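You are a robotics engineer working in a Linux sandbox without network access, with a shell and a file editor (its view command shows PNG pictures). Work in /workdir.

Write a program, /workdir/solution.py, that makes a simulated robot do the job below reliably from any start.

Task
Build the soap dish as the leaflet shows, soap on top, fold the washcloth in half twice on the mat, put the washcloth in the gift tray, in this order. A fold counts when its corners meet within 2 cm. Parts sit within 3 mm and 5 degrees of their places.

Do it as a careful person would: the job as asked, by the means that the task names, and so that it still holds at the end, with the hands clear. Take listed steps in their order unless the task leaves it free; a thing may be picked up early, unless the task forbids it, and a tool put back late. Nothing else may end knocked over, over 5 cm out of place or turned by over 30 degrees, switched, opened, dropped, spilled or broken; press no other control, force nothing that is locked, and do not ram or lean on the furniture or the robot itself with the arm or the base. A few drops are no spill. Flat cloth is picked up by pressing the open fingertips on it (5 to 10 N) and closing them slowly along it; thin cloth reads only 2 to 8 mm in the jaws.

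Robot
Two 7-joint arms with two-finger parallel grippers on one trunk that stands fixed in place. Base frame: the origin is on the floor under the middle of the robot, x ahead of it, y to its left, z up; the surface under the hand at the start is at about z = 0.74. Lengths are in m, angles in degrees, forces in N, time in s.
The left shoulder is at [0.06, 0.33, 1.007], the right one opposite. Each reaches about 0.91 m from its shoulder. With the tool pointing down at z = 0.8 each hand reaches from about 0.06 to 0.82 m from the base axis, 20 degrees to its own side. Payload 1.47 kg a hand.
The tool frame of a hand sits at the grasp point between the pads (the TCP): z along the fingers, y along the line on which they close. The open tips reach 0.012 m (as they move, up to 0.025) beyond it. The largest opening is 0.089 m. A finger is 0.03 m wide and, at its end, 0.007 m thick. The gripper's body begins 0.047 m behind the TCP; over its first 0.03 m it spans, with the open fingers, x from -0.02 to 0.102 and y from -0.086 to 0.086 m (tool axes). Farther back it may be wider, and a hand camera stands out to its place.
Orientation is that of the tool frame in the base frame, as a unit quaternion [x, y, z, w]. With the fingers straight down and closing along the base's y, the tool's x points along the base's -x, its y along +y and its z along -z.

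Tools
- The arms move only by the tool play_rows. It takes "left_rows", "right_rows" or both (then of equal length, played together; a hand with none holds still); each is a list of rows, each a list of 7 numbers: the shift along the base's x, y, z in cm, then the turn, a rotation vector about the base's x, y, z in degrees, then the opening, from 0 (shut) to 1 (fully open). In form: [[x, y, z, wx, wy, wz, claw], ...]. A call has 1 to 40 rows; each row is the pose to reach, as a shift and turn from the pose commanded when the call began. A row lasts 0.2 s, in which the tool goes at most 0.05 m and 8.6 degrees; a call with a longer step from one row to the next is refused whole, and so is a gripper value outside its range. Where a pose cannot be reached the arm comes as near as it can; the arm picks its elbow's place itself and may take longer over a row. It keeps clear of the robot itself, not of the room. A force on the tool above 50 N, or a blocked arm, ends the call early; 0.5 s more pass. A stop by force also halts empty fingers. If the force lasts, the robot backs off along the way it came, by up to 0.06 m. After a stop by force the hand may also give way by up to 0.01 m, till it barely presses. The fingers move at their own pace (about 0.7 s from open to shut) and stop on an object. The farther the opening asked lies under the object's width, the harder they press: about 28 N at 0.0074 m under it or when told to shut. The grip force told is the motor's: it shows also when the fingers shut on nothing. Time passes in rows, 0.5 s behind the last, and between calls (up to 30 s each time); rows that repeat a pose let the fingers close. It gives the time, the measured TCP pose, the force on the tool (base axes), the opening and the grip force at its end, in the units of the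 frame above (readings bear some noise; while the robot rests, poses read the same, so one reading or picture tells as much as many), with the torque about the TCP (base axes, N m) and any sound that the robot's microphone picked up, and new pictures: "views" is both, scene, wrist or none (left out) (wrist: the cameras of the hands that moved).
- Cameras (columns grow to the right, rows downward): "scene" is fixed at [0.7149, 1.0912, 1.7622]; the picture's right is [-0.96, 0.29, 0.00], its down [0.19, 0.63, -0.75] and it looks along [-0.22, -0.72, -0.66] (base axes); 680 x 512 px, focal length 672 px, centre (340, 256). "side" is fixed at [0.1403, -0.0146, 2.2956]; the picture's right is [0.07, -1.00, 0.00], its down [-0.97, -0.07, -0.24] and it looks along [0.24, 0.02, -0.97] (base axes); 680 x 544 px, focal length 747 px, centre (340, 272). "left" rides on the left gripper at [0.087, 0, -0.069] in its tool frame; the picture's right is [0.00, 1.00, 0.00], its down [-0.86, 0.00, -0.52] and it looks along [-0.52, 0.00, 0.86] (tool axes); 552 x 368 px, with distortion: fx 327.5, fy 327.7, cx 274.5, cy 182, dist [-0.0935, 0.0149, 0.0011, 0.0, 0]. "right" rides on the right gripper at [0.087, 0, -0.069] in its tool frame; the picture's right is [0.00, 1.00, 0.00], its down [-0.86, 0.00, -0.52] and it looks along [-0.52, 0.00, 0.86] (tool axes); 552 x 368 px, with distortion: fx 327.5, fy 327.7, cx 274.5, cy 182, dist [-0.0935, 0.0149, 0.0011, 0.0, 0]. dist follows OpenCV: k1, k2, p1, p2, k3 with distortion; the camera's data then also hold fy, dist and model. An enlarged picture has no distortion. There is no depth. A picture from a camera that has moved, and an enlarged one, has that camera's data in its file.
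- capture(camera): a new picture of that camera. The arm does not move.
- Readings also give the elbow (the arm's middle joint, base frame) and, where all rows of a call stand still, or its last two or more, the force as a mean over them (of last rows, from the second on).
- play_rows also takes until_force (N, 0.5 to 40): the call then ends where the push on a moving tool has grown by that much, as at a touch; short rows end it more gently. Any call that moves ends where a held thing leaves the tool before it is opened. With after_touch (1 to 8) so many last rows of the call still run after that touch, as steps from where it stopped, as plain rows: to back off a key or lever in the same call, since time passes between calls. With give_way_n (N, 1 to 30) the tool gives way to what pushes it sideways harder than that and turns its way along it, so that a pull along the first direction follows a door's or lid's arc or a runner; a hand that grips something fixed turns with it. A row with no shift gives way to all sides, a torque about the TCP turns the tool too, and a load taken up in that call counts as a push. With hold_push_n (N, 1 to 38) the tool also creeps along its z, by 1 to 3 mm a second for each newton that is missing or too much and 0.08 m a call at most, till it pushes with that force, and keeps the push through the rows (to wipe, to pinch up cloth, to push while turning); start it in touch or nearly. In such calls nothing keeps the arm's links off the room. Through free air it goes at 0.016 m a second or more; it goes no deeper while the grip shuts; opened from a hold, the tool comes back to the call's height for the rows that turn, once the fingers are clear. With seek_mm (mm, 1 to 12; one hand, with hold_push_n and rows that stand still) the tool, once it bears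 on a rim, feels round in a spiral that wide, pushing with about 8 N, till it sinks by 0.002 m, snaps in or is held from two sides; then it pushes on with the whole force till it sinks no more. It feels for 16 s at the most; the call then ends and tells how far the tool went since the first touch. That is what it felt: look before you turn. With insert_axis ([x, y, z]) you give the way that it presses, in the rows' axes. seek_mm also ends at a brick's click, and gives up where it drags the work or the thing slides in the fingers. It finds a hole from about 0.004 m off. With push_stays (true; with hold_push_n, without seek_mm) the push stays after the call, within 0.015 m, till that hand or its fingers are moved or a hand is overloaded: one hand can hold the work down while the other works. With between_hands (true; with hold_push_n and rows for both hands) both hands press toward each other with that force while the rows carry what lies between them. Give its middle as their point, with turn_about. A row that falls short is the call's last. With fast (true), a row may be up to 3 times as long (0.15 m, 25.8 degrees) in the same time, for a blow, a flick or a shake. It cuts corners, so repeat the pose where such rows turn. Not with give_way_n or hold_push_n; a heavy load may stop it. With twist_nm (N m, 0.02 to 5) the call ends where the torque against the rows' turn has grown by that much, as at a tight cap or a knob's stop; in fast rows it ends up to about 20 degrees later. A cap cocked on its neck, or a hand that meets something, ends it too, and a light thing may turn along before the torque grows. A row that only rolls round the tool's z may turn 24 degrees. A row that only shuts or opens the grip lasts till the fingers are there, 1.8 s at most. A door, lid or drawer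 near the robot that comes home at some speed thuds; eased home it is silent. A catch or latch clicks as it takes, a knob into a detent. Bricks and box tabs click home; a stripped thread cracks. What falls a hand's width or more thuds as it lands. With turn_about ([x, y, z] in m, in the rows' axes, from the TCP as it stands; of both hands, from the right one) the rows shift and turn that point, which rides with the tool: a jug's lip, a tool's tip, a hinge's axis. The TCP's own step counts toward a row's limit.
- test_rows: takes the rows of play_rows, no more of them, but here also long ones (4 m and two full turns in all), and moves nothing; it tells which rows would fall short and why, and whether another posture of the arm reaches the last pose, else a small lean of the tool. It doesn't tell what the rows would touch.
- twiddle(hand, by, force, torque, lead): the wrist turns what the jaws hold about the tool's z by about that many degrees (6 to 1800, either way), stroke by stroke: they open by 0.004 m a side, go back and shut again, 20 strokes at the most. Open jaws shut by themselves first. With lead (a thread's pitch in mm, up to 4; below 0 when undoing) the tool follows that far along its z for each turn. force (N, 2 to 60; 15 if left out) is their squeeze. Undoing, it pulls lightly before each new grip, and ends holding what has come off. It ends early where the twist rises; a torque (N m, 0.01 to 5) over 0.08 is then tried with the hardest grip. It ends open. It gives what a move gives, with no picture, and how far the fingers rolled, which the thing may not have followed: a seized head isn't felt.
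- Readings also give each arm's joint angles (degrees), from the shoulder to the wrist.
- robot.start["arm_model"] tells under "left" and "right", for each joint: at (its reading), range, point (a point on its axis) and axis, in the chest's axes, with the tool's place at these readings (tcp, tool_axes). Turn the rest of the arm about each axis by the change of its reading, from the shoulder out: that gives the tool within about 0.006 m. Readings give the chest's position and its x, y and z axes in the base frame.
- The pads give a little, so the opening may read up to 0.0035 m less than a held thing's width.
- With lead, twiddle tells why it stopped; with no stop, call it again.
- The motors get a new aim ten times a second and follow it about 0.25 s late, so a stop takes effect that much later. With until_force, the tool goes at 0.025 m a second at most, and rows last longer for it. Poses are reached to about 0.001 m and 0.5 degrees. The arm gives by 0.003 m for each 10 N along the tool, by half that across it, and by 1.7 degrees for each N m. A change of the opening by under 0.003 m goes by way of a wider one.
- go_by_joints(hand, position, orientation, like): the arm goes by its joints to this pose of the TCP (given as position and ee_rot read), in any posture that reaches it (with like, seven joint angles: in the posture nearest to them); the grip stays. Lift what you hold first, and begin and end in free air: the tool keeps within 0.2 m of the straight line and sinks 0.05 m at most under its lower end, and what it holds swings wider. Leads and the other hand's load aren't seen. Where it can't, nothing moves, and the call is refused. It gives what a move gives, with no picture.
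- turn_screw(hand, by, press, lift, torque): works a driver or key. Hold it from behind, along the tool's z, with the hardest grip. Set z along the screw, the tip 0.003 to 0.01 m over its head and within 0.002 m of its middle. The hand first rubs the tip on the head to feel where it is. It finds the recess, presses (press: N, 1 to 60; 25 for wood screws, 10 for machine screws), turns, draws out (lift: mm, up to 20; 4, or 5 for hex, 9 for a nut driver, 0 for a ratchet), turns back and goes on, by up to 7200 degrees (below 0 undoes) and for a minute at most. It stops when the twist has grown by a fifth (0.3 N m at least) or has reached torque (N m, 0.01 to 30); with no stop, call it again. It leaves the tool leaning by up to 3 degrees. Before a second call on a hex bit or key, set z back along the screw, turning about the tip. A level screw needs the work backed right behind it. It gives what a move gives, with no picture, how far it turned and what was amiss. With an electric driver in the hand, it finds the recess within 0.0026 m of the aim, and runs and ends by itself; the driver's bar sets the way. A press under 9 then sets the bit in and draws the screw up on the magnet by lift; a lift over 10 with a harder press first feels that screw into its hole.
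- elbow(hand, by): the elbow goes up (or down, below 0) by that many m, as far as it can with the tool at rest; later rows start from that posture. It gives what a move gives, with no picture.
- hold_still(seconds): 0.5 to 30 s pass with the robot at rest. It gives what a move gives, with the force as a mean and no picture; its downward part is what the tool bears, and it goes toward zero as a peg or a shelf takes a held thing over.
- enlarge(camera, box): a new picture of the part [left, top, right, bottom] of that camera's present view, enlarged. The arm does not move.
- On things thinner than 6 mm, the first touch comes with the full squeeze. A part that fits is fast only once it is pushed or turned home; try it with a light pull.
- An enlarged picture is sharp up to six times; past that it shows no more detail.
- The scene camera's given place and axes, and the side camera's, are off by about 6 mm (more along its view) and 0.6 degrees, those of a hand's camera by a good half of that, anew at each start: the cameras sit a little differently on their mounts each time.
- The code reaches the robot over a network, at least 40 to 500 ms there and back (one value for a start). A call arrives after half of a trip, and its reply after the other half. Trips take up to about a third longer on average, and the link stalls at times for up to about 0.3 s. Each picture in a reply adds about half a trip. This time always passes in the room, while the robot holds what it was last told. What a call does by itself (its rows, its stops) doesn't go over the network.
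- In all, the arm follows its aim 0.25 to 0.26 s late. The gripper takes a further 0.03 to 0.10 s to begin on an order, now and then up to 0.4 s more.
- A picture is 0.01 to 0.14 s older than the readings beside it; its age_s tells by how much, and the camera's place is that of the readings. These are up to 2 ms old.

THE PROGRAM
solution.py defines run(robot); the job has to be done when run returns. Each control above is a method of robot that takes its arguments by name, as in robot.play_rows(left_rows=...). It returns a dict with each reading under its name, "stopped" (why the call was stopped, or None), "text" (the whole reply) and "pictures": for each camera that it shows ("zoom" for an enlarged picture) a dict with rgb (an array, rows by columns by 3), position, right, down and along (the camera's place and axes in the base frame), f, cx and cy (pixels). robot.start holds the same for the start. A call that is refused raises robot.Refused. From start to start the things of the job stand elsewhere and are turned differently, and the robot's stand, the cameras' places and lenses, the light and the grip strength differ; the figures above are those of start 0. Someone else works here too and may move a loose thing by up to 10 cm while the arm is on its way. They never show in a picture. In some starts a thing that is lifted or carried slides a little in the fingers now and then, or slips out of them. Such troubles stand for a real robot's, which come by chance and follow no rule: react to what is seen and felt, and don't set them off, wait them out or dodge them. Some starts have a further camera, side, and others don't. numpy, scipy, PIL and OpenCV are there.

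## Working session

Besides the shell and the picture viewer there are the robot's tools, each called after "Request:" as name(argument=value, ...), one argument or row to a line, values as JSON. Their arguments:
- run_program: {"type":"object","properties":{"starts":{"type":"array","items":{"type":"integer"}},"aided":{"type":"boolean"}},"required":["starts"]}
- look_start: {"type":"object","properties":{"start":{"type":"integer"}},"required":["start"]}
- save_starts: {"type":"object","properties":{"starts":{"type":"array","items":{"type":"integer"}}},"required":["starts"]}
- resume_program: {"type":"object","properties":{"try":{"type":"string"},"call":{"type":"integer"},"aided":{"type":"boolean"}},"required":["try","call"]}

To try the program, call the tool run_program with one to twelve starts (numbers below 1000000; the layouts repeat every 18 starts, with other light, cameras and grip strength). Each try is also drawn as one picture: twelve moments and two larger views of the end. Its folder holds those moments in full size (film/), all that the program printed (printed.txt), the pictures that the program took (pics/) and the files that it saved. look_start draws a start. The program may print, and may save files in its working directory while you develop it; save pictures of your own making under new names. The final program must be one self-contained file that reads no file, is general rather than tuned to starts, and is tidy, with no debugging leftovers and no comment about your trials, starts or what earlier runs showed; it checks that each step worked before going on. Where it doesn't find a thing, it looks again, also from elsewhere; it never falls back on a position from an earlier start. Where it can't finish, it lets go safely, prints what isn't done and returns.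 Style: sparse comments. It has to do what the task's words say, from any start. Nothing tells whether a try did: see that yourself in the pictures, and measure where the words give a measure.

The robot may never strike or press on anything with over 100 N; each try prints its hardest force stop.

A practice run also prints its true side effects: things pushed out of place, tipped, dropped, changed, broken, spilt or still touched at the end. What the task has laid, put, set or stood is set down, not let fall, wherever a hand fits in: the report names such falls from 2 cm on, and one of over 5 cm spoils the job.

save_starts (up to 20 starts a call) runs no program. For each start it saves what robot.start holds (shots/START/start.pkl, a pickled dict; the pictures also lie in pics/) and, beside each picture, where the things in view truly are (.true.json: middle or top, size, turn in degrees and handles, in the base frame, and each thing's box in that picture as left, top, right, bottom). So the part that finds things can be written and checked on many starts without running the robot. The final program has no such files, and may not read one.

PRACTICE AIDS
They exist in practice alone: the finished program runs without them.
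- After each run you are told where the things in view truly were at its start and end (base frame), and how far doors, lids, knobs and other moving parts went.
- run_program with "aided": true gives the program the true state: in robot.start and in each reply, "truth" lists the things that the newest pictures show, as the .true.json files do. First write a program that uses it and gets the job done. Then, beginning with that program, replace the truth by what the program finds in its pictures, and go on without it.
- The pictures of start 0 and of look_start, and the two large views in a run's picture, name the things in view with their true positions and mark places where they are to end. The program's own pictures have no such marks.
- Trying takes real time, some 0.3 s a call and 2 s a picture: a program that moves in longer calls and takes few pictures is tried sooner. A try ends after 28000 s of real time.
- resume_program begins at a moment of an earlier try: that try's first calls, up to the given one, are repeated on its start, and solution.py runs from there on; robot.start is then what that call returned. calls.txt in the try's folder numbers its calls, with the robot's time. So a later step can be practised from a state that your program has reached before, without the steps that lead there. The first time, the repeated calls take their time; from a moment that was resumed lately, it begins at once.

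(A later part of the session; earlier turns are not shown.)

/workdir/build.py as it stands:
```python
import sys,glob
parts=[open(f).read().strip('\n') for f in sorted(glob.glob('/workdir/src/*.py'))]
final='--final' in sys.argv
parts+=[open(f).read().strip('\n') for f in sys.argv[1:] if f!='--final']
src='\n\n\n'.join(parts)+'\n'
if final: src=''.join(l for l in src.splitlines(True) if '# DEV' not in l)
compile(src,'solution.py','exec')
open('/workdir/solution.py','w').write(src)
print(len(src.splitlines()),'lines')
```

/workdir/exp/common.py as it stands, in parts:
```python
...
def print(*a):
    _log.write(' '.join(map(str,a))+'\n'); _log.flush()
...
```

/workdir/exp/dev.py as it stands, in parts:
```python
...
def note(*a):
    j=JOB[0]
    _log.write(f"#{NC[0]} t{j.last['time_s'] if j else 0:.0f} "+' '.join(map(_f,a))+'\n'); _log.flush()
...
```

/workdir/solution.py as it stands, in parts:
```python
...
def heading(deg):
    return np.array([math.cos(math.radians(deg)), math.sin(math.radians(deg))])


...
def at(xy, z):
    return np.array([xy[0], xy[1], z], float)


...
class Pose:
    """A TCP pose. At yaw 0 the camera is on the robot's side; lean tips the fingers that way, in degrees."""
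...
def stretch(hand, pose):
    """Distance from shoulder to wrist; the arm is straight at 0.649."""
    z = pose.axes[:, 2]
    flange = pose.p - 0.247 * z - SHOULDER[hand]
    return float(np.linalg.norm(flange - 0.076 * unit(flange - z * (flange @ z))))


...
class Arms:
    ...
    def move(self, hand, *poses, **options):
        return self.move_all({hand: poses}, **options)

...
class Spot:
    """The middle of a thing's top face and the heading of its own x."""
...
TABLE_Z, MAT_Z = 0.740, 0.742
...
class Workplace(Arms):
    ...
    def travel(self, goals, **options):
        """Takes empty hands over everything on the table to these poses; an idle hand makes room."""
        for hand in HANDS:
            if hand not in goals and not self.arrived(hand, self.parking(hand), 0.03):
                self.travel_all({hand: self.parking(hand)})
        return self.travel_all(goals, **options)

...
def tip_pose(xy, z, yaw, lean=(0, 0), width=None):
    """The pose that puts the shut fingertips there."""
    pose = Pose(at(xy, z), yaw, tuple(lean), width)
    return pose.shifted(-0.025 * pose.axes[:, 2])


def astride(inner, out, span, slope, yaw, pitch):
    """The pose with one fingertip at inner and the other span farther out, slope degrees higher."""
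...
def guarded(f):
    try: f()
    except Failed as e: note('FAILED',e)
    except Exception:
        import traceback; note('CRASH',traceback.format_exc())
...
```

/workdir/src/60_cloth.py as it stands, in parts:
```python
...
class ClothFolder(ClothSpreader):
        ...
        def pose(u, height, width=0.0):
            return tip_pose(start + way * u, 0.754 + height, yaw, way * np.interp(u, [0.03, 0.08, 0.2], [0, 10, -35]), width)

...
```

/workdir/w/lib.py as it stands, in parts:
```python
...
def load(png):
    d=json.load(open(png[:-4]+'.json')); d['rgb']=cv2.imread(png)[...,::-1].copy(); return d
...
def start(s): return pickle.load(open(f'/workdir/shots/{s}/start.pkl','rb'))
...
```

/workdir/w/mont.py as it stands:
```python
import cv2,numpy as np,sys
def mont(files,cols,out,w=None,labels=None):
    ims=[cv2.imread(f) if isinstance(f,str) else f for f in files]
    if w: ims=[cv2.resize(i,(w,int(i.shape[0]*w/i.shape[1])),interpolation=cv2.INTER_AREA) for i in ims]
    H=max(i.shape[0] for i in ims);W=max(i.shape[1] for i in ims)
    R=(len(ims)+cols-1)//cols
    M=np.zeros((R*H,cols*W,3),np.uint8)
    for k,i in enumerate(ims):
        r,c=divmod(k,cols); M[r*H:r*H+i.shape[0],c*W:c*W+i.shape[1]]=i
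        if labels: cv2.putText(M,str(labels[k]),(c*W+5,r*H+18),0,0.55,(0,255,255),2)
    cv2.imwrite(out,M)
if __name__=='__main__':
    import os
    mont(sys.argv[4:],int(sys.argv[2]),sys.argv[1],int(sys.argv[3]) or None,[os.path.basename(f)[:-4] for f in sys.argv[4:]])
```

```bash
cd /workdir; python3 w/t24.py; cat w/lib.py; nproc; ls runs | tail -20
```

```text
0 mat [ 0.56 -0.04] 0 tray [-0.01 -0.37] -15 lane 0.0 place [-0.07  0.  ] 0 1 off [ -30  -26 -171  -26  -26  -26] left [(-90, (np.float64(7.1), 75)), (90, (np.float64(7.7), 165))] 0.9
1 mat [ 0.61 -0.04] 0 tray [ 0.01 -0.27] 42 lane 0.11 place [-0.07  0.04] 0 -1 off [ -30  -30 -135  -66   14   14] right [(90, (np.float64(7.7), -138)), (-90, (np.float64(7.7), -138))] 0.6
2 mat [ 0.56 -0.04] 0 tray [-0.03 -0.34] -176 lane 0.0 place [-0.07  0.  ] 0 1 off [ -30  -26 -171  -26  -26  -26] left [(-90, (np.float64(6.4), 94)), (90, (np.float64(8.2), -176))] 0.6
3 mat [ 0.66 -0.09] 0 tray [-0.04 -0.38] -107 lane 0.0 place [-0.06  0.01] 0 -1 off [ -40  -36 -161  -36  -16  -16] right [(90, (np.float64(6.3), 163)), (-90, (np.float64(6.3), 163))] 0.8
4 mat [0.56 0.01] 0 tray [ 0.   -0.36] 136 lane 0.01 place [-0.06  0.  ] 0 1 off [ -40  -26 -161  -26  -26  -26] left [(-90, (np.float64(6.6), 136)), (90, (np.float64(6.6), 136))] 0.7
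5 mat [ 0.71 -0.04] 0 tray [-0.02 -0.35] 117 lane 0.02 place [-0.12  0.01] 0 -1 off [  20   20 -130  -36   20  -16] right [(90, (np.float64(7.2), -153)), (-90, (np.float64(7.2), -153))] 3.1
6 mat [ 0.61 -0.09] 0 tray [-0.   -0.24] -18 lane 0.09 place [-0.03  0.08] -30 -1 off [ -58   -6 -132  -89   71   -3] left [(60, (np.float64(9.3), 162)), (-120, (np.float64(7.2), 72))] 1.0
7 mat [ 0.56 -0.14] 0 tray [-0.02 -0.24] 176 lane 0.07 place [0.04 0.07] 0 -1 off [-105  -96  -61  -61   44   44] right [(90, (np.float64(6.3), 176)), (-90, (np.float64(6.3), 176))] 1.2
8 mat [ 0.51 -0.04] 0 tray [-0.   -0.37] -57 lane 0.01 place [-0.06  0.  ] 0 1 off [ -40  -26 -161  -26  -26  -26] left [(-90, (np.float64(6.8), 123)), (90, (np.float64(6.8), 123))] 0.6
9 mat [0.56 0.06] 0 tray [ 0.   -0.34] -58 lane 0.03 place [-0.04  0.03] -15 -1 off [ -63  -24 -143  -42   18  -20] left [(75, (np.float64(6.1), 122)), (-105, (np.float64(6.1), 122))] 1.0
10 mat [0.51 0.01] 0 tray [-0.01 -0.36] 8 lane 0.0 place [-0.06  0.  ] 0 1 off [ -40  -26 -161  -26  -26  -26] left [(-90, (np.float64(6.4), 98)), (90, (np.float64(8.3), -172))] 0.6
11 mat [ 0.66 -0.14] 0 tray [-0.05 -0.39] 93 lane 0.0 place [-0.06  0.  ] 0 -1 off [ -40  -26 -161  -26  -26  -26] right [(90, (np.float64(6.5), -177)), (-90, (np.float64(6.5), -177))] 0.6
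12 mat [ 0.61 -0.19] 0 tray [-0.02 -0.1 ] -122 lane 0.28 place [-0.06  0.21] -30 -1 off [  72   24   -2 -105  201  127] left [(60, (np.float64(7.2), 148)), (-120, (np.float64(7.2), 148))] 0.4
13 mat [ 0.51 -0.09] 0 tray [-0.01 -0.39] 74 lane 0.0 place [-0.06  0.  ] 0 1 off [ -40  -26 -161  -26  -26  -26] right [(-90, (np.float64(7.1), 74)), (90, (np.float64(7.7), 164))] 0.6
14 mat [ 0.51 -0.29] 0 tray [-0.09 -0.36] -87 lane 0.15 place [0.02 0.01] 15 -1 off [-123  -22  -83  -44  -40   -2] right [(105, (np.float64(6.3), -177)), (-75, (np.float64(6.3), -177))] 1.3
15 mat [0.61 0.01] 0 tray [-0.01 -0.35] 14 lane 0.0 place [-0.06  0.  ] 0 1 off [ -40  -26 -161  -26  -26  -26] left [(-90, (np.float64(6.5), 104)), (90, (np.float64(9.3), -166))] 1.0
16 mat [ 0.51 -0.09] 0 tray [-0.   -0.24] -82 lane 0.12 place [-0.03  0.11] -15 -1 off [ -46  -34  -84 -122   98   60] left [(75, (np.float64(7.9), -172)), (-105, (np.float64(6.5), 98))] 1.7
17 mat [0.56 0.01] 0 tray [ 0.03 -0.28] -13 lane 0.04 place [-0.01  0.02] -30 -1 off [-100  -26 -120  -29   11  -46] left [(60, (np.float64(8.3), 167)), (-120, (np.float64(7.0), 77))] 1.7
import glob,json,pickle,sys,os
for f in sorted(glob.glob('/workdir/src/*.py')): exec(compile(open(f).read(),f,'exec'))
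note=lambda *a: None
sys.path.insert(0,'/workdir/w')
from mont import mont
def load(png):
    d=json.load(open(png[:-4]+'.json')); d['rgb']=cv2.imread(png)[...,::-1].copy(); return d
def things(s):
    th={}
    for f in sorted(glob.glob(f'/workdir/shots/{s}/pics/*.true.json')):
        for t in json.load(open(f))['things']:
            t=dict(t); t.pop('box',None); th[json.dumps(t)]=t
    out={}
    for t in th.values(): out.setdefault(t['name'],[]).append(t)
    return out
def start(s): return pickle.load(open(f'/workdir/shots/{s}/start.pkl','rb'))
def bgr(a): return np.ascontiguousarray(a[...,::-1])
def rtruth(run):
    th={}
    for f in sorted(glob.glob(run+'/r*.pkl')):
        for t in pickle.load(open(f,'rb'))['truth']:
            t=dict(t); t.pop('box',None); th[json.dumps(t)]=t
    out={}
    for t in th.values(): out.setdefault(t['name'],[]).append(t)
    return out
def views(run,hand,mount=np.zeros(6),width=MAX_OPEN):
    P=[load(f) for f in sorted(glob.glob(f'{run}/pics/*_{hand}.png'))]; c=cast_of(P[1]['rgb'])
    return [View(p,mount,c,width) for p in P]
def draw(v,shape,frame,box=None,scale=3,col=(0,255,0),im=None):
    if im is None: im=cv2.resize(bgr(v.rgb),None,fx=scale,fy=scale,interpolation=cv2.INTER_CUBIC)
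    px=(v.project(frame[0]+shape[:,:3]@frame[1].T)+.5)*scale-.5
    for p in px: cv2.circle(im,(int(p[0]*16),int(p[1]*16)),10,col,-1,cv2.LINE_AA,4)
    if box: 
        lo=np.maximum(px.min(0)-box,0).astype(int); hi=(px.max(0)+box).astype(int); return im[lo[1]:hi[1],lo[0]:hi[0]]
    return im
def sheet(ims,cols,w,out='/workdir/w/a.png',h=None):
    h=h or int(max(i.shape[0]*w/i.shape[1] for i in ims)); cells=[]
    for i in ims:
        k=min(w/i.shape[1],h/i.shape[0]); j=cv2.resize(i,None,fx=k,fy=k,interpolation=cv2.INTER_AREA)[:h,:w]; c=np.zeros((h,w,3),np.uint8); c[:j.shape[0],:j.shape[1]]=j; cells.append(c)
    cells+=[cells[0]*0]*(-len(cells)%cols)
    cv2.imwrite(out,np.vstack([np.hstack(cells[i:i+cols]) for i in range(0,len(cells),cols)]))
def shots(run):
    """call number -> (reply, {hand: View})"""
    idx=sorted({os.path.basename(f).split('_')[0] for f in glob.glob(run+'/pics/*.png')},key=int)[1:]
    R=sorted(glob.glob(run+'/r[0-9][0-9][0-9]*.pkl'),key=lambda f:int(os.path.basename(f)[1:-4]))
    idx=idx[len(idx)-len(R):] if len(idx)>len(R) else idx
    return {int(os.path.basename(f)[1:-4]):(f,i) for f,i in zip(R,idx)}
def shot(run,n,hand=None):
    f,i=shots(run)[n]; r=pickle.load(open(f,'rb'))
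    hand=hand or [h for h in HANDS if os.path.exists(f'{run}/pics/{i}_{h}.png')][0]
    p=load(f'{run}/pics/{i}_{hand}.png'); v=View(p,r['mount'][hand],r['cast'].get(hand,cast_of(p['rgb'])),r[hand+'_grip_width']); v.reply=r; v.hand=hand
    v.pose=Pose.of(r[hand+'_position'],Rotation.from_quat(r[hand+'_ee_rot']))
    return v
def label(im,t):
    im=im.copy(); cv2.putText(im,str(t),(4,18),0,.6,(0,255,255),2); return im
2
045_start2
046_start2
047_start5
048_start5
049_start5
050_start5
051_start0
051_start1
051_start11
051_start12
051_start14
051_start16
051_start5
051_start8
052_start8
053_start8
054_start8
055_start8
056_start8
057_start8
```

```bash
cd /workdir; python3 -c "
import pickle
s=pickle.load(open('shots/0/start.pkl','rb'))
m=s['arm_model']['right']
print(type(m)); 
import json; print(json.dumps(m)[:1800])
"; grep -h -E "pre |overhang|push|shut|STATE|laid|bay" runs/05[2-7]_start8/log.txt | cut -c1-200 | head -70
```

```text
<class 'dict'>
{"at": [81.67, -27.23, -48.79, 121.08, -20.58, 78.41, -139.48], "range": [[-175.0, 175.0], [-116.0, 118.0], [-175.0, 175.0], [-3.0, 181.0], [-175.0, 175.0], [-95.0, 178.0], [-175.0, 175.0]], "point": [[0.06, -0.33, 0.0], [0.06, -0.33, 0.0], [0.0406, -0.4626, 0.2605], [0.0841, -0.4379, 0.2764], [0.3679, -0.2311, 0.2786], [0.3679, -0.2311, 0.2786], [0.4256, -0.1817, 0.1817]], "axis": [[0.0, 0.0, 1.0], [-0.9894, 0.1449, 0.0], [-0.0663, -0.4527, 0.8892], [-0.5549, 0.7574, 0.3442], [0.7445, 0.6367, -0.2008], [-0.65, 0.7599, -0.0001], [0.0001, -0.0001, -1.0]], "slides": [false, false, false, false, false, false, false], "tcp": [0.4256, -0.1817, 0.0319], "tool_axes": [[-1.0, -0.0004, -0.0001], [-0.0004, 1.0, -0.0001], [0.0001, -0.0001, -1.0]]}
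#2 t396 STATE 2 True order [3, 0, 1, 2] along [0, 10, 9, -2] across [0, -2, 3, 5] z [5, 12, 19, 29] xy 13 xyz 25
#7 t406 push from P<554.1,34.3,760.6 y177.0 l0.0,0.0> P<554.9,33.8,757.9 y177.0 l0.0,0.0>
#13 t422 STATE 2 True order [3, 0, 1, 2] along [0, 9, 9, -3] across [0, -5, -1, -3] z [3, 9, 17, 25] xy 13 xyz 22
#13 t422 overhang -0.01471 [-16.38 -12.38 -16.38 -13.38]
#2 t396 STATE 2 True order [3, 0, 1, 2] along [0, 10, 9, -2] across [0, -2, 3, 5] z [5, 12, 19, 29] xy 13 xyz 25
#2 t396 overhang -0.08899 -2.923
#7 t406 push from P<549.0,46.8,768.4 y-89.8 l-0.0,0.2> P<549.3,46.9,768.0 y270.0 l0.0,0.0> 0.119
#11 t418 STATE 2 False order [3, 0, 1, 2] along [0, 6, 4, -10] across [0, -8, -6, -4] z [-1, 8, 16, 24] xy 16 xyz 27
    c=look(); note('overhang',ex-c[side<0].p[0],j.fold_yaw)
#2 t396 STATE 2 True order [3, 0, 1, 2] along [0, 10, 9, -2] across [0, -2, 3, 5] z [5, 12, 19, 29] xy 13 xyz 25
#2 t396 overhang -0.08899 -2.923
#7 t406 push from P<549.0,46.8,768.4 y-89.8 l-0.0,0.2> P<549.3,46.9,768.0 y270.0 l0.0,0.0> 0.119
#13 t422 STATE 2 True order [3, 0, 1, 2] along [0, 8, 6, -9] across [0, -8, -7, -9] z [-5, 4, 13, 23] xy 17 xyz 31
#13 t422 overhang 0.02409 13.69
#13 t422 overhang 0.02409 [17.62 27.62 25.62 24.62]
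#15 t428 pre [-21.4 -39.7 100.2 143.6 -14.7 23 7.1] [-0.0997 -0.2096 1.224]
#21 t440 shut 0.0107 [1.9 -1.4 7.1] [[15 -5 12] [19 -3 -7] [17 3 -9] [3 3 -9]]
#24 t454 laid [-1.7 -2.7 2.8] [[17 -4 11] [21 -2 -6] [17 3 -8] [1 2 -9]]
#26 t459 STATE 2 True order [3, 0, 1, 2] along [0, 9, 4, -10] across [0, -6, -3, -4] z [7, 13, 20, 30] xy 18 xyz 25
#26 t459 bay [15.41 -14.29]
#2 t396 STATE 2 True order [3, 0, 1, 2] along [0, 10, 9, -2] across [0, -2, 3, 5] z [5, 12, 19, 29] xy 13 xyz 25
#2 t396 overhang -0.08897 -2.982
#7 t406 push from P<552.9,40.6,759.7 y176.9 l0.0,0.0> P<553.1,39.7,757.9 y177.0 l-0.0,0.0> 0.119
#8 t411 pushed [0.8 1.2 0.3] [13.62 18.62 15.62 16.62]
#11 t418 STATE 2 True order [3, 0, 1, 2] along [0, 11, 10, -2] across [0, -5, -1, -4] z [-3, 5, 15, 23] xy 13 xyz 26
#2 t396 STATE 2 True order [3, 0, 1, 2] along [0, 10, 9, -2] across [0, -2, 3, 5] z [5, 12, 19, 29] xy 13 xyz 25
#2 t396 overhang -0.08897 -2.982
#2 t396 STATE 2 True order [3, 0, 1, 2] along [0, 10, 9, -2] across [0, -2, 3, 5] z [5, 12, 19, 29] xy 13 xyz 25
#2 t396 overhang -0.08899 -2.922
#6 t405 push from P<546.5,40.5,764.4 y177.1 l24.8,-1.2> P<546.8,40.1,761.1 y177.1 l25.0,-1.3> 0.119
#7 t410 pushed [2.5 0.9 1.8] [20.62 32.62 34.62 40.62]
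#10 t417 STATE 2 True order [3, 0, 1, 2] along [0, 10, 9, -7] across [0, -13, -16, -21] z [-21, -15, -5, 1] xy 22 xyz 31
```

```bash
cd /workdir
cat > exp/k1.py <<'E'
def from_below(tip,out,span,lean,yaw,pitch=0):
    return astride(tip-at(out*math.cos(math.radians(lean)),-math.sin(math.radians(lean)))*span,out,span,-lean,yaw,pitch)
def variant():
    L=open('/workdir/w/queue.txt').read().strip().split('\n'); open('/workdir/w/queue.txt','w').write('\n'.join(L[1:]))
    note('==',L[0]); return eval(L[0])
def run(robot):
    j=ClothFolder(robot); JOB[0]=j; V=variant(); h='right'
    j.mat=Spot(np.array([0.71,-0.04,0.742]),0)
    def f():
        for x,y in V['pts']:
          for ob in (180,155):
            out=heading(ob); yaw=ob+V['cam']; L=V['lean']
            def P(u,z,span): return from_below(at(np.array([x,y])+out*u,TABLE_Z+z+V.get('dz',0)),out,span,L,yaw)
            try:
                j.travel({h:Pose(np.array([x+0.08,y,0.95]),yaw,width=.085)})
                j.travel({h:P(0.03,0.06,0.085)})
            except Failed as e: note('FAIL',x,y,ob,e); continue
            res=[]
            for path in ([P(0.03,-0.005,0.085),P(0.012,-0.025,0.085)],[P(-0.012,-0.021,0.085),P(-0.02,0.008,0.06)],[tip_pose(np.array([x+0.065,y]),0.86,yaw,-out*25),tip_pose(np.array([x+0.095,y]),0.99,yaw,-out*10)]):
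                j.move(h,*path,path[-1],step=0.02); res.append((round(np.linalg.norm(j.pose(h).p-path[-1].p)*1000),np.round(j.last[h+'_joint angles']).astype(int),np.round(j.last[h+'_elbow'],2)))
            note(x,y,ob,'st',round(stretch(h,P(0.012,-0.025,0.085)),2),[r[0] for r in res],res[0][1:],res[2][1:])
    guarded(f)
E
python3 build.py exp/dev.py exp/k1.py
cat > w/queue.txt <<'E'
dict(cam=90,lean=45,pts=[(.37,-.13),(.42,-.21),(.46,-.16),(.32,-.2),(.42,-.27),(.27,-.16),(.27,-.08)])
dict(cam=-90,lean=45,pts=[(.37,-.13),(.42,-.21),(.46,-.16),(.32,-.2),(.42,-.27),(.27,-.16),(.27,-.08)])
dict(cam=90,lean=33,pts=[(.37,-.13),(.42,-.21),(.46,-.16),(.32,-.2),(.42,-.27),(.27,-.16),(.27,-.08)])
dict(cam=-90,lean=33,pts=[(.37,-.13),(.42,-.21),(.46,-.16),(.32,-.2),(.42,-.27),(.27,-.16),(.27,-.08)])
E
sed -i 's/    L=open(.\/workdir\/w\/queue.txt.).read()/    import fcntl; lk=open("\/workdir\/w\/queue.lock","w"); fcntl.flock(lk,fcntl.LOCK_EX)\n&/' exp/k1.py; python3 build.py exp/dev.py exp/k1.py; grep -A4 "def variant" solution.py
```

```text
2031 lines
2032 lines
def variant():
    import fcntl; lk=open("/workdir/w/queue.lock","w"); fcntl.flock(lk,fcntl.LOCK_EX)
    L=open('/workdir/w/queue.txt').read().strip().split('\n'); open('/workdir/w/queue.txt','w').write('\n'.join(L[1:]))
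    note('==',L[0]); return eval(L[0])
def run(robot):
```

Request:
run_program(
  starts=[5,23,41,59],
  aided=true,
)

```text
start 5: the program crashed; ended at 0 s after 0 calls; force stops 0; side effects: none; picture: runs/058_start5/film.png
truly, at the start (base frame, m): slat middle [0.549, 0.333, 0.748], turned -30.0 degrees; slat middle [0.603, 0.409, 0.748], turned 98.0 degrees; slat middle [0.59, 0.093, 0.75], turned 67.0 degrees; slat middle [0.697, 0.184, 0.748], turned -82.0 degrees; slat middle [0.7, 0.006, 0.75], turned -164.0 degrees; slat middle [0.589, -0.109, 0.75], turned 158.0 degrees; orange soap middle [0.666, -0.334, 0.758], turned -161.0 degrees; washcloth middle [0.805, 0.324, 0.757], its own corners [[0.824, 0.32, 0.743], [0.865, 0.211, 0.743], [0.677, 0.343, 0.743], [0.857, 0.486, 0.744]], 42% lying open; mat top [0.712, -0.04, 0.742], turned 90.0 degrees; gift tray inside top [0.666, -0.334, 0.745], turned 27.0 degrees
truly, at the end (base frame, m): slat middle [0.549, 0.333, 0.748], turned -30.0 degrees; slat middle [0.603, 0.409, 0.748], turned 98.0 degrees; slat middle [0.59, 0.093, 0.75], turned 67.0 degrees; slat middle [0.697, 0.184, 0.748], turned -82.0 degrees; slat middle [0.7, 0.006, 0.75], turned -164.0 degrees; slat middle [0.589, -0.109, 0.75], turned 158.0 degrees; orange soap middle [0.666, -0.334, 0.758], turned -161.0 degrees; washcloth middle [0.805, 0.324, 0.757], its own corners [[0.824, 0.32, 0.743], [0.865, 0.211, 0.743], [0.677, 0.343, 0.743], [0.857, 0.486, 0.744]], 42% lying open; mat top [0.712, -0.04, 0.742], turned 90.0 degrees; gift tray inside top [0.666, -0.334, 0.745], turned 27.0 degrees
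Traceback (most recent call last):
  File "solution.py", line 2032, in run
    guarded(f)
    ^^^^^^^
NameError: name 'guarded' is not defined

start 23: the program crashed; ended at 0 s after 0 calls; force stops 0; side effects: none; picture: runs/058_start23/film.png
truly, at the start (base frame, m): slat middle [0.549, 0.333, 0.748], turned -30.0 degrees; slat middle [0.603, 0.409, 0.748], turned 98.0 degrees; slat middle [0.59, 0.093, 0.75], turned 67.0 degrees; slat middle [0.697, 0.184, 0.748], turned -82.0 degrees; slat middle [0.7, 0.006, 0.75], turned -164.0 degrees; slat middle [0.589, -0.109, 0.75], turned 158.0 degrees; orange soap middle [0.666, -0.334, 0.758], turned -161.0 degrees; washcloth middle [0.805, 0.324, 0.757], its own corners [[0.824, 0.32, 0.743], [0.865, 0.211, 0.743], [0.677, 0.343, 0.743], [0.857, 0.486, 0.744]], 42% lying open; mat top [0.712, -0.04, 0.742], turned 90.0 degrees; gift tray inside top [0.666, -0.334, 0.745], turned 27.0 degrees; gift tray middle [0.695, -0.391, 0.753], turned -153.0 degrees; soap dish middle [0.742, -0.481, 0.753], turned -153.0 degrees
truly, at the end (base frame, m): slat middle [0.549, 0.333, 0.748], turned -30.0 degrees; slat middle [0.603, 0.409, 0.748], turned 98.0 degrees; slat middle [0.59, 0.093, 0.75], turned 67.0 degrees; slat middle [0.697, 0.184, 0.748], turned -82.0 degrees; slat middle [0.7, 0.006, 0.75], turned -164.0 degrees; slat middle [0.589, -0.109, 0.75], turned 158.0 degrees; orange soap middle [0.666, -0.334, 0.758], turned -161.0 degrees; washcloth middle [0.805, 0.324, 0.757], its own corners [[0.824, 0.32, 0.743], [0.865, 0.211, 0.743], [0.677, 0.343, 0.743], [0.857, 0.486, 0.744]], 42% lying open; mat top [0.712, -0.04, 0.742], turned 90.0 degrees; gift tray inside top [0.666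, -0.334, 0.745], turned 27.0 degrees; gift tray middle [0.695, -0.391, 0.753], turned -153.0 degrees; soap dish middle [0.742, -0.481, 0.753], turned -153.0 degrees
Traceback (most recent call last):
  File "solution.py", line 2032, in run
    guarded(f)
    ^^^^^^^
NameError: name 'guarded' is not defined

start 41: the program crashed; ended at 0 s after 0 calls; force stops 0; side effects: none; picture: runs/058_start41/film.png
truly, at the start (base frame, m): slat middle [0.549, 0.333, 0.748], turned -30.0 degrees; slat middle [0.603, 0.409, 0.748], turned 98.0 degrees; slat middle [0.59, 0.093, 0.75], turned 67.0 degrees; slat middle [0.697, 0.184, 0.748], turned -82.0 degrees; slat middle [0.7, 0.006, 0.75], turned -164.0 degrees; slat middle [0.589, -0.109, 0.75], turned 158.0 degrees; orange soap middle [0.666, -0.334, 0.758], turned -161.0 degrees; washcloth middle [0.805, 0.324, 0.757], its own corners [[0.824, 0.32, 0.743], [0.865, 0.211, 0.743], [0.677, 0.343, 0.743], [0.857, 0.486, 0.744]], 42% lying open; mat top [0.712, -0.04, 0.742], turned 90.0 degrees; gift tray inside top [0.666, -0.334, 0.745], turned 27.0 degrees
truly, at the end (base frame, m): slat middle [0.549, 0.333, 0.748], turned -30.0 degrees; slat middle [0.603, 0.409, 0.748], turned 98.0 degrees; slat middle [0.59, 0.093, 0.75], turned 67.0 degrees; slat middle [0.697, 0.184, 0.748], turned -82.0 degrees; slat middle [0.7, 0.006, 0.75], turned -164.0 degrees; slat middle [0.589, -0.109, 0.75], turned 158.0 degrees; orange soap middle [0.666, -0.334, 0.758], turned -161.0 degrees; washcloth middle [0.805, 0.324, 0.757], its own corners [[0.824, 0.32, 0.743], [0.865, 0.211, 0.743], [0.677, 0.343, 0.743], [0.857, 0.486, 0.744]], 42% lying open; mat top [0.712, -0.04, 0.742], turned 90.0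 degrees; gift tray inside top [0.666, -0.334, 0.745], turned 27.0 degrees
Traceback (most recent call last):
  File "solution.py", line 2032, in run
    guarded(f)
    ^^^^^^^
NameError: name 'guarded' is not defined

start 59: the program crashed; ended at 0 s after 0 calls; force stops 0; side effects: none; picture: runs/058_start59/film.png
truly, at the start (base frame, m): slat middle [0.549, 0.333, 0.748], turned -30.0 degrees; slat middle [0.603, 0.409, 0.748], turned 98.0 degrees; slat middle [0.59, 0.093, 0.75], turned 67.0 degrees; slat middle [0.697, 0.184, 0.748], turned -82.0 degrees; slat middle [0.7, 0.006, 0.75], turned -164.0 degrees; slat middle [0.589, -0.109, 0.75], turned 158.0 degrees; orange soap middle [0.666, -0.334, 0.758], turned -161.0 degrees; washcloth middle [0.805, 0.324, 0.757], its own corners [[0.824, 0.32, 0.743], [0.865, 0.211, 0.743], [0.677, 0.343, 0.743], [0.857, 0.486, 0.744]], 42% lying open; mat top [0.712, -0.04, 0.742], turned 90.0 degrees; gift tray inside top [0.666, -0.334, 0.745], turned 27.0 degrees
truly, at the end (base frame, m): slat middle [0.549, 0.333, 0.748], turned -30.0 degrees; slat middle [0.603, 0.409, 0.748], turned 98.0 degrees; slat middle [0.59, 0.093, 0.75], turned 67.0 degrees; slat middle [0.697, 0.184, 0.748], turned -82.0 degrees; slat middle [0.7, 0.006, 0.75], turned -164.0 degrees; slat middle [0.589, -0.109, 0.75], turned 158.0 degrees; orange soap middle [0.666, -0.334, 0.758], turned -161.0 degrees; washcloth middle [0.805, 0.324, 0.757], its own corners [[0.824, 0.32, 0.743], [0.865, 0.211, 0.743], [0.677, 0.343, 0.743], [0.857, 0.486, 0.744]], 42% lying open; mat top [0.712, -0.04, 0.742], turned 90.0 degrees; gift tray inside top [0.666, -0.334, 0.745], turned 27.0 degrees
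Traceback (most recent call last):
  File "solution.py", line 2032, in run
    guarded(f)
    ^^^^^^^
NameError: name 'guarded' is not defined
```

```bash
cd /workdir; python3 - <<'E'
c=open('exp/c1.py').read(); i=c.index('def run(robot)')
k=open('exp/k1.py').read(); a=k.index('def variant'); b=k.index('def run(')
open('exp/dev.py','a').write('\n'+c[:i]+k[a:b]); open('exp/c1.py','w').write(c[i:]); open('exp/k1.py','w').write(k[:a]+k[b:])
E
python3 build.py exp/dev.py exp/k1.py; pip list 2>/dev/null | grep -i -E "flake|lint|pyfl"; cat > w/queue.txt <<'E'
dict(cam=90,lean=45,pts=[(.37,-.13),(.42,-.21),(.46,-.16),(.32,-.2),(.42,-.27),(.27,-.16),(.27,-.08)])
dict(cam=-90,lean=45,pts=[(.37,-.13),(.42,-.21),(.46,-.16),(.32,-.2),(.42,-.27),(.27,-.16),(.27,-.08)])
dict(cam=90,lean=33,pts=[(.37,-.13),(.42,-.21),(.46,-.16),(.32,-.2),(.42,-.27),(.27,-.16),(.27,-.08)])
E
cat > w/undef.py <<'E'
"""names used but never bound in solution.py"""
import ast,builtins
t=ast.parse(open('/workdir/solution.py').read()); bound=set(dir(builtins)); used={}
for n in ast.walk(t):
    if isinstance(n,(ast.FunctionDef,ast.ClassDef)): bound.add(n.name)
    elif isinstance(n,ast.arg): bound.add(n.arg)
    elif isinstance(n,ast.alias): bound.add((n.asname or n.name).split('.')[0])
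    elif isinstance(n,ast.ExceptHandler) and n.name: bound.add(n.name)
    elif isinstance(n,ast.Name): (bound.add(n.id) if isinstance(n.ctx,ast.Store) else used.setdefault(n.id,n.lineno))
attrs={n.attr for n in ast.walk(t) if isinstance(n,ast.Attribute)}
stored={n.attr for n in ast.walk(t) if isinstance(n,ast.Attribute) and isinstance(n.ctx,ast.Store)}
defs={n.name for n in ast.walk(t) if isinstance(n,ast.FunctionDef)}
print('undefined',{k:v for k,v in used.items() if k not in bound})
print('self attrs',{n.attr for n in ast.walk(t) if isinstance(n,ast.Attribute) and isinstance(n.value,ast.Name) and n.value.id in('self','j','job')}-stored-bound)
print('unused',[d for d in defs if d not in used and d not in attrs and d not in('run','__init__')],[x.id for n in t.body if isinstance(n,ast.Assign) for tt in n.targets for x in ast.walk(tt) if isinstance(x,ast.Name) and x.id not in used])
E
python3 w/undef.py
```

```text
2060 lines
undefined {}
self attrs set()
unused ['can_follow', 'build_dish', 'save_state', 'on_plane', 'edge_score', 'load_state', 'fold_cloth'] ['T0']
```

Request:
run_program(
  starts=[5,23,41],
  aided=true,
)

```text
start 5: the program ran to its end; ended at 177 s after 81 calls; force stops 0; side effects: none; picture: runs/059_start5/film.png
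truly, at the start (base frame, m): slat middle [0.549, 0.333, 0.748], turned -30.0 degrees; slat middle [0.603, 0.409, 0.748], turned 98.0 degrees; slat middle [0.59, 0.093, 0.75], turned 67.0 degrees; slat middle [0.697, 0.184, 0.748], turned -82.0 degrees; slat middle [0.7, 0.006, 0.75], turned -164.0 degrees; slat middle [0.589, -0.109, 0.75], turned 158.0 degrees; orange soap middle [0.666, -0.334, 0.758], turned -161.0 degrees; washcloth middle [0.805, 0.324, 0.757], its own corners [[0.824, 0.32, 0.743], [0.865, 0.211, 0.743], [0.677, 0.343, 0.743], [0.857, 0.486, 0.744]], 42% lying open; mat top [0.712, -0.04, 0.742], turned 90.0 degrees; gift tray inside top [0.666, -0.334, 0.745], turned 27.0 degrees
truly, at the end (base frame, m): slat middle [0.549, 0.333, 0.748], turned -30.0 degrees; slat middle [0.603, 0.409, 0.748], turned 98.0 degrees; slat middle [0.59, 0.093, 0.75], turned 67.0 degrees; slat middle [0.697, 0.184, 0.748], turned -82.0 degrees; slat middle [0.7, 0.006, 0.75], turned -164.0 degrees; slat middle [0.589, -0.109, 0.75], turned 158.0 degrees; orange soap middle [0.666, -0.334, 0.758], turned -161.0 degrees; washcloth middle [0.805, 0.324, 0.757], its own corners [[0.824, 0.32, 0.743], [0.865, 0.211, 0.743], [0.677, 0.343, 0.743], [0.857, 0.486, 0.744]], 42% lying open; mat top [0.712, -0.04, 0.742], turned 90.0 degrees; gift tray inside top [0.666, -0.334, 0.745], turned 27.0 degrees

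start 23: the program ran to its end; ended at 208 s after 104 calls; force stops 0; side effects: none; picture: runs/059_start23/film.png
truly, at the start (base frame, m): slat middle [0.549, 0.333, 0.748], turned -30.0 degrees; slat middle [0.603, 0.409, 0.748], turned 98.0 degrees; slat middle [0.59, 0.093, 0.75], turned 67.0 degrees; slat middle [0.697, 0.184, 0.748], turned -82.0 degrees; slat middle [0.7, 0.006, 0.75], turned -164.0 degrees; slat middle [0.589, -0.109, 0.75], turned 158.0 degrees; orange soap middle [0.666, -0.334, 0.758], turned -161.0 degrees; washcloth middle [0.805, 0.324, 0.757], its own corners [[0.824, 0.32, 0.743], [0.865, 0.211, 0.743], [0.677, 0.343, 0.743], [0.857, 0.486, 0.744]], 42% lying open; mat top [0.712, -0.04, 0.742], turned 90.0 degrees; gift tray inside top [0.666, -0.334, 0.745], turned 27.0 degrees; gift tray middle [0.695, -0.391, 0.753], turned -153.0 degrees; soap dish middle [0.742, -0.481, 0.753], turned -153.0 degrees
truly, at the end (base frame, m): slat middle [0.549, 0.333, 0.748], turned -30.0 degrees; slat middle [0.603, 0.409, 0.748], turned 98.0 degrees; slat middle [0.59, 0.093, 0.75], turned 67.0 degrees; slat middle [0.697, 0.184, 0.748], turned -82.0 degrees; slat middle [0.7, 0.006, 0.75], turned -164.0 degrees; slat middle [0.589, -0.109, 0.75], turned 158.0 degrees; orange soap middle [0.666, -0.334, 0.758], turned -161.0 degrees; washcloth middle [0.805, 0.324, 0.757], its own corners [[0.824, 0.32, 0.743], [0.865, 0.211, 0.743], [0.677, 0.343, 0.743], [0.857, 0.486, 0.744]], 42% lying open; mat top [0.712, -0.04, 0.742], turned 90.0 degrees; gift tray inside top [0.666, -0.334, 0.745], turned 27.0 degrees

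start 41: the program ran to its end; ended at 165 s after 85 calls; force stops 0; side effects: none; picture: runs/059_start41/film.png
truly, at the start (base frame, m): slat middle [0.549, 0.333, 0.748], turned -30.0 degrees; slat middle [0.603, 0.409, 0.748], turned 98.0 degrees; slat middle [0.59, 0.093, 0.75], turned 67.0 degrees; slat middle [0.697, 0.184, 0.748], turned -82.0 degrees; slat middle [0.7, 0.006, 0.75], turned -164.0 degrees; slat middle [0.589, -0.109, 0.75], turned 158.0 degrees; orange soap middle [0.666, -0.334, 0.758], turned -161.0 degrees; washcloth middle [0.805, 0.324, 0.757], its own corners [[0.824, 0.32, 0.743], [0.865, 0.211, 0.743], [0.677, 0.343, 0.743], [0.857, 0.486, 0.744]], 42% lying open; mat top [0.712, -0.04, 0.742], turned 90.0 degrees; gift tray inside top [0.666, -0.334, 0.745], turned 27.0 degrees
truly, at the end (base frame, m): slat middle [0.549, 0.333, 0.748], turned -30.0 degrees; slat middle [0.603, 0.409, 0.748], turned 98.0 degrees; slat middle [0.59, 0.093, 0.75], turned 67.0 degrees; slat middle [0.697, 0.184, 0.748], turned -82.0 degrees; slat middle [0.7, 0.006, 0.75], turned -164.0 degrees; slat middle [0.589, -0.109, 0.75], turned 158.0 degrees; orange soap middle [0.666, -0.334, 0.758], turned -161.0 degrees; washcloth middle [0.805, 0.324, 0.757], its own corners [[0.824, 0.32, 0.743], [0.865, 0.211, 0.743], [0.677, 0.343, 0.743], [0.857, 0.486, 0.744]], 42% lying open; mat top [0.712, -0.04, 0.742], turned 90.0 degrees; gift tray inside top [0.666, -0.334, 0.745], turned 27.0 degrees
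```

```bash
cd /workdir; for r in 5 23 41; do grep -v -E "elbow|short" runs/059_start$r/log.txt | sed 's/^#[0-9]* t[0-9]* //' | cut -c1-105; done
```

```text
== dict(cam=90,lean=45,pts=[(.37,-.13),(.42,-.21),(.46,-.16),(.32,-.2),(.42,-.27),(.27,-.16),(.27,-.08)])
0.37 -0.13 180 st 0.2 [1 2 2] [[38 9 4 156 -123 35 71] [0.13 -0.27 1.29]] [[47 -13 -16 125 -10 60 -55] [0
0.37 -0.13 155 st 0.25 [1 0 1] [[42 13 7 150 -88 44 65] [0.14 -0.25 1.28]] [[38 -10 -7 121 -10 63 -30] [0
0.42 -0.21 180 st 0.2 [1 1 1] [[42 10 -19 154 -149 28 82] [0.14 -0.28 1.29]] [[58 -12 -38 122 -13 59 -65]
0.42 -0.21 155 st 0.23 [1 1 2] [[41 12 -10 152 -108 36 68] [0.15 -0.27 1.28]] [[41 -8 -22 120 -11 62 -41]
0.46 -0.16 180 st 0.25 [1 1 1] [[33 16 -6 144 -138 27 73] [0.17 -0.26 1.27]] [[32 1 -12 111 -4 59 -68] [0
0.46 -0.16 155 st 0.29 [1 1 2] [[40 18 -6 141 -99 36 61] [0.18 -0.24 1.27]] [[28 3 -6 108 -8 63 -40] [0.1
STOP stopped (right hand): the arm was blocked (forearm on something outside); the commanded pose is now 
STOP stopped in row 3 (right hand): the arm was blocked (forearm on something outside); the commanded pos
STOP stopped in row 1 (right hand): the arm was blocked (forearm on something outside); the commanded pos
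FAIL 0.32 -0.2 180 the right arm does not get to [ 0.31 -0.2   0.84]
0.32 -0.2 155 st 0.17 [1 2 1] [[25 3 22 165 -95 44 72] [0.11 -0.28 1.3]] [[39 -26 -12 135 -15 65 -32] [0 
0.42 -0.27 180 st 0.19 [1 1 2] [[58 10 -43 157 -167 28 95] [0.14 -0.28 1.29]] [[65 -20 -50 124 -21 61 -66
0.42 -0.27 155 st 0.2 [1 1 2] [[31 9 -11 156 -122 34 73] [0.15 -0.29 1.29]] [[38 -11 -26 122 -12 61 -47] 
FAIL 0.27 -0.16 180 the right arm does not get to [ 0.26 -0.16  0.84]
0.27 -0.16 155 st 0.18 [2 3 1] [[46 3 18 164 -80 47 72] [0.1 -0.27 1.3]] [[55 -31 -16 138 -18 69 -18] [0.
0.27 -0.08 180 st 0.2 [1 2 1] [[39 8 27 160 -99 44 70] [0.11 -0.26 1.29]] [[52 -23 -8 133 -11 62 -40] [0.
0.27 -0.08 155 st 0.26 [1 1 1] [[46 13 25 150 -71 54 68] [0.12 -0.23 1.28]] [[43 -19 2 130 -9 66 -17] [0.
== dict(cam=-90,lean=45,pts=[(.37,-.13),(.42,-.21),(.46,-.16),(.32,-.2),(.42,-.27),(.27,-.16),(.27,-.08)]
FAIL 0.37 -0.13 180 the right arm does not get to [ 0.36 -0.13  0.84]
0.37 -0.13 155 st 0.25 [4 4 4] [[-47 -53 117 158 23 4 169] [-0.07 -0.12 1.17]] [[-42 -28 63 122 20 64 127
STOP stopped in row 2 (right hand): the arm was blocked (forearm on something outside); the commanded pos
FAIL 0.42 -0.21 180 the right arm does not get to [ 0.41 -0.21  0.84]
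0.42 -0.21 155 st 0.23 [4 3 3] [[120 -84 -102 160 -136 106 -147] [0.25 -0.56 1.02]] [[142 -95 -46 112 -90
0.46 -0.16 180 st 0.25 [3 3 3] [[88 46 -50 158 4 -39 143] [0.11 -0.1 1.19]] [[129 -2 -107 111 -7 59 115] 
0.46 -0.16 155 st 0.29 [2 2 0] [[107 52 -63 151 -2 -7 176] [0.04 -0.08 1.16]] [[97 14 -81 108 8 63 129] [
FAIL 0.32 -0.2 180 the right arm does not get to [ 0.31 -0.2   0.84]
0.32 -0.2 155 st 0.17 [2 1 2] [[126 50 -52 147 155 -13 42] [-0.05 -0.11 1.17]] [[61 5 -37 104 175 -66 -40
0.42 -0.27 180 st 0.19 [1 1 1] [[-78 -41 111 156 170 27 -29] [0.06 -0.12 1.22]] [[-70 -35 65 122 35 68 71
FAIL 0.42 -0.27 155 the right arm does not get to [ 0.41 -0.27  0.84]
0.27 -0.16 180 st 0.13 [1 2 69] [[159 57 -51 161 139 2 66] [-0.17 -0.2 1.14]] [[175 12 -139 128 176 -46 -
0.27 -0.16 155 st 0.18 [3 3 4] [[118 40 -30 146 132 -28 74] [-0.02 -0.12 1.21]] [[84 0 -48 109 171 -66 -2
0.27 -0.08 180 st 0.2 [3 2 4] [[62 37 26 153 81 -61 96] [0.14 -0.13 1.21]] [[22 8 25 100 168 -66 -39] [0.
0.27 -0.08 155 st 0.26 [2 2 1] [[77 39 10 132 114 -54 83] [0.11 -0.11 1.2]] [[33 10 16 97 167 -71 -13] [0
== dict(cam=90,lean=33,pts=[(.37,-.13),(.42,-.21),(.46,-.16),(.32,-.2),(.42,-.27),(.27,-.16),(.27,-.08)])
0.37 -0.13 180 st 0.22 [1 1 2] [[13 10 19 151 -116 22 54] [0.15 -0.29 1.28]] [[30 -12 -2 124 -6 59 -59] [
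0.37 -0.13 155 st 0.25 [0 1 1] [[19 12 20 149 -85 33 53] [0.16 -0.28 1.28]] [[21 -10 9 122 -7 63 -32] [0.
0.42 -0.21 180 st 0.22 [1 0 1] [[-94 -40 114 162 -31 -36 -24] [0.12 -0.13 1.22]] [[-1 -10 16 122 0 58 -75
0.42 -0.21 155 st 0.24 [2 1 1] [[-83 -40 105 154 -58 -13 27] [0.09 -0.13 1.23]] [[-18 -9 34 120 -2 61 -49
0.46 -0.16 180 st 0.28 [0 1 1] [[-98 -37 121 152 -29 -25 -23] [0.13 -0.14 1.22]] [[-92 -2 112 111 -2 59 -
0.46 -0.16 155 st 0.3 [1 1 1] [[-98 -31 123 142 -65 3 33] [0.13 -0.17 1.25]] [[-114 -4 135 108 -5 62 -42]
0.32 -0.2 180 st 0.15 [1 2 1] [[-120 0 146 164 -133 19 67] [0.11 -0.31 1.3]] [[-111 36 143 136 -29 68 -45
0.32 -0.2 155 st 0.17 [1 1 1] [[-112 0 145 164 -95 28 59] [0.1 -0.3 1.3]] [[-104 35 139 134 -33 72 -16] [
0.42 -0.27 180 st 0.21 [1 1 1] [[-131 -15 144 146 -175 9 102] [0.16 -0.26 1.28]] [[-125 -31 109 88 -148 -
0.42 -0.27 155 st 0.22 [1 1 1] [[-103 -30 120 141 -151 -1 112] [0.14 -0.18 1.25]] [[-123 -35 106 86 -148 
0.27 -0.16 180 st 0.14 [2 1 2] [[-42 -21 90 162 -128 6 89] [0.02 -0.22 1.28]] [[-62 -28 70 114 -153 -68 9
0.27 -0.16 155 st 0.17 [1 0 2] [[-48 -48 103 149 -137 -20 136] [-0.05 -0.13 1.19]] [[-64 -28 76 110 -157 
0.27 -0.08 180 st 0.2 [1 2 1] [[-48 -40 109 143 -144 -11 125] [-0.04 -0.15 1.22]] [[-69 -27 90 102 -155 -
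0.27 -0.08 155 st 0.25 [2 1 1] [[-50 -58 107 132 -138 -33 146] [-0.07 -0.1 1.15]] [[-74 -34 91 98 -152 -7
```

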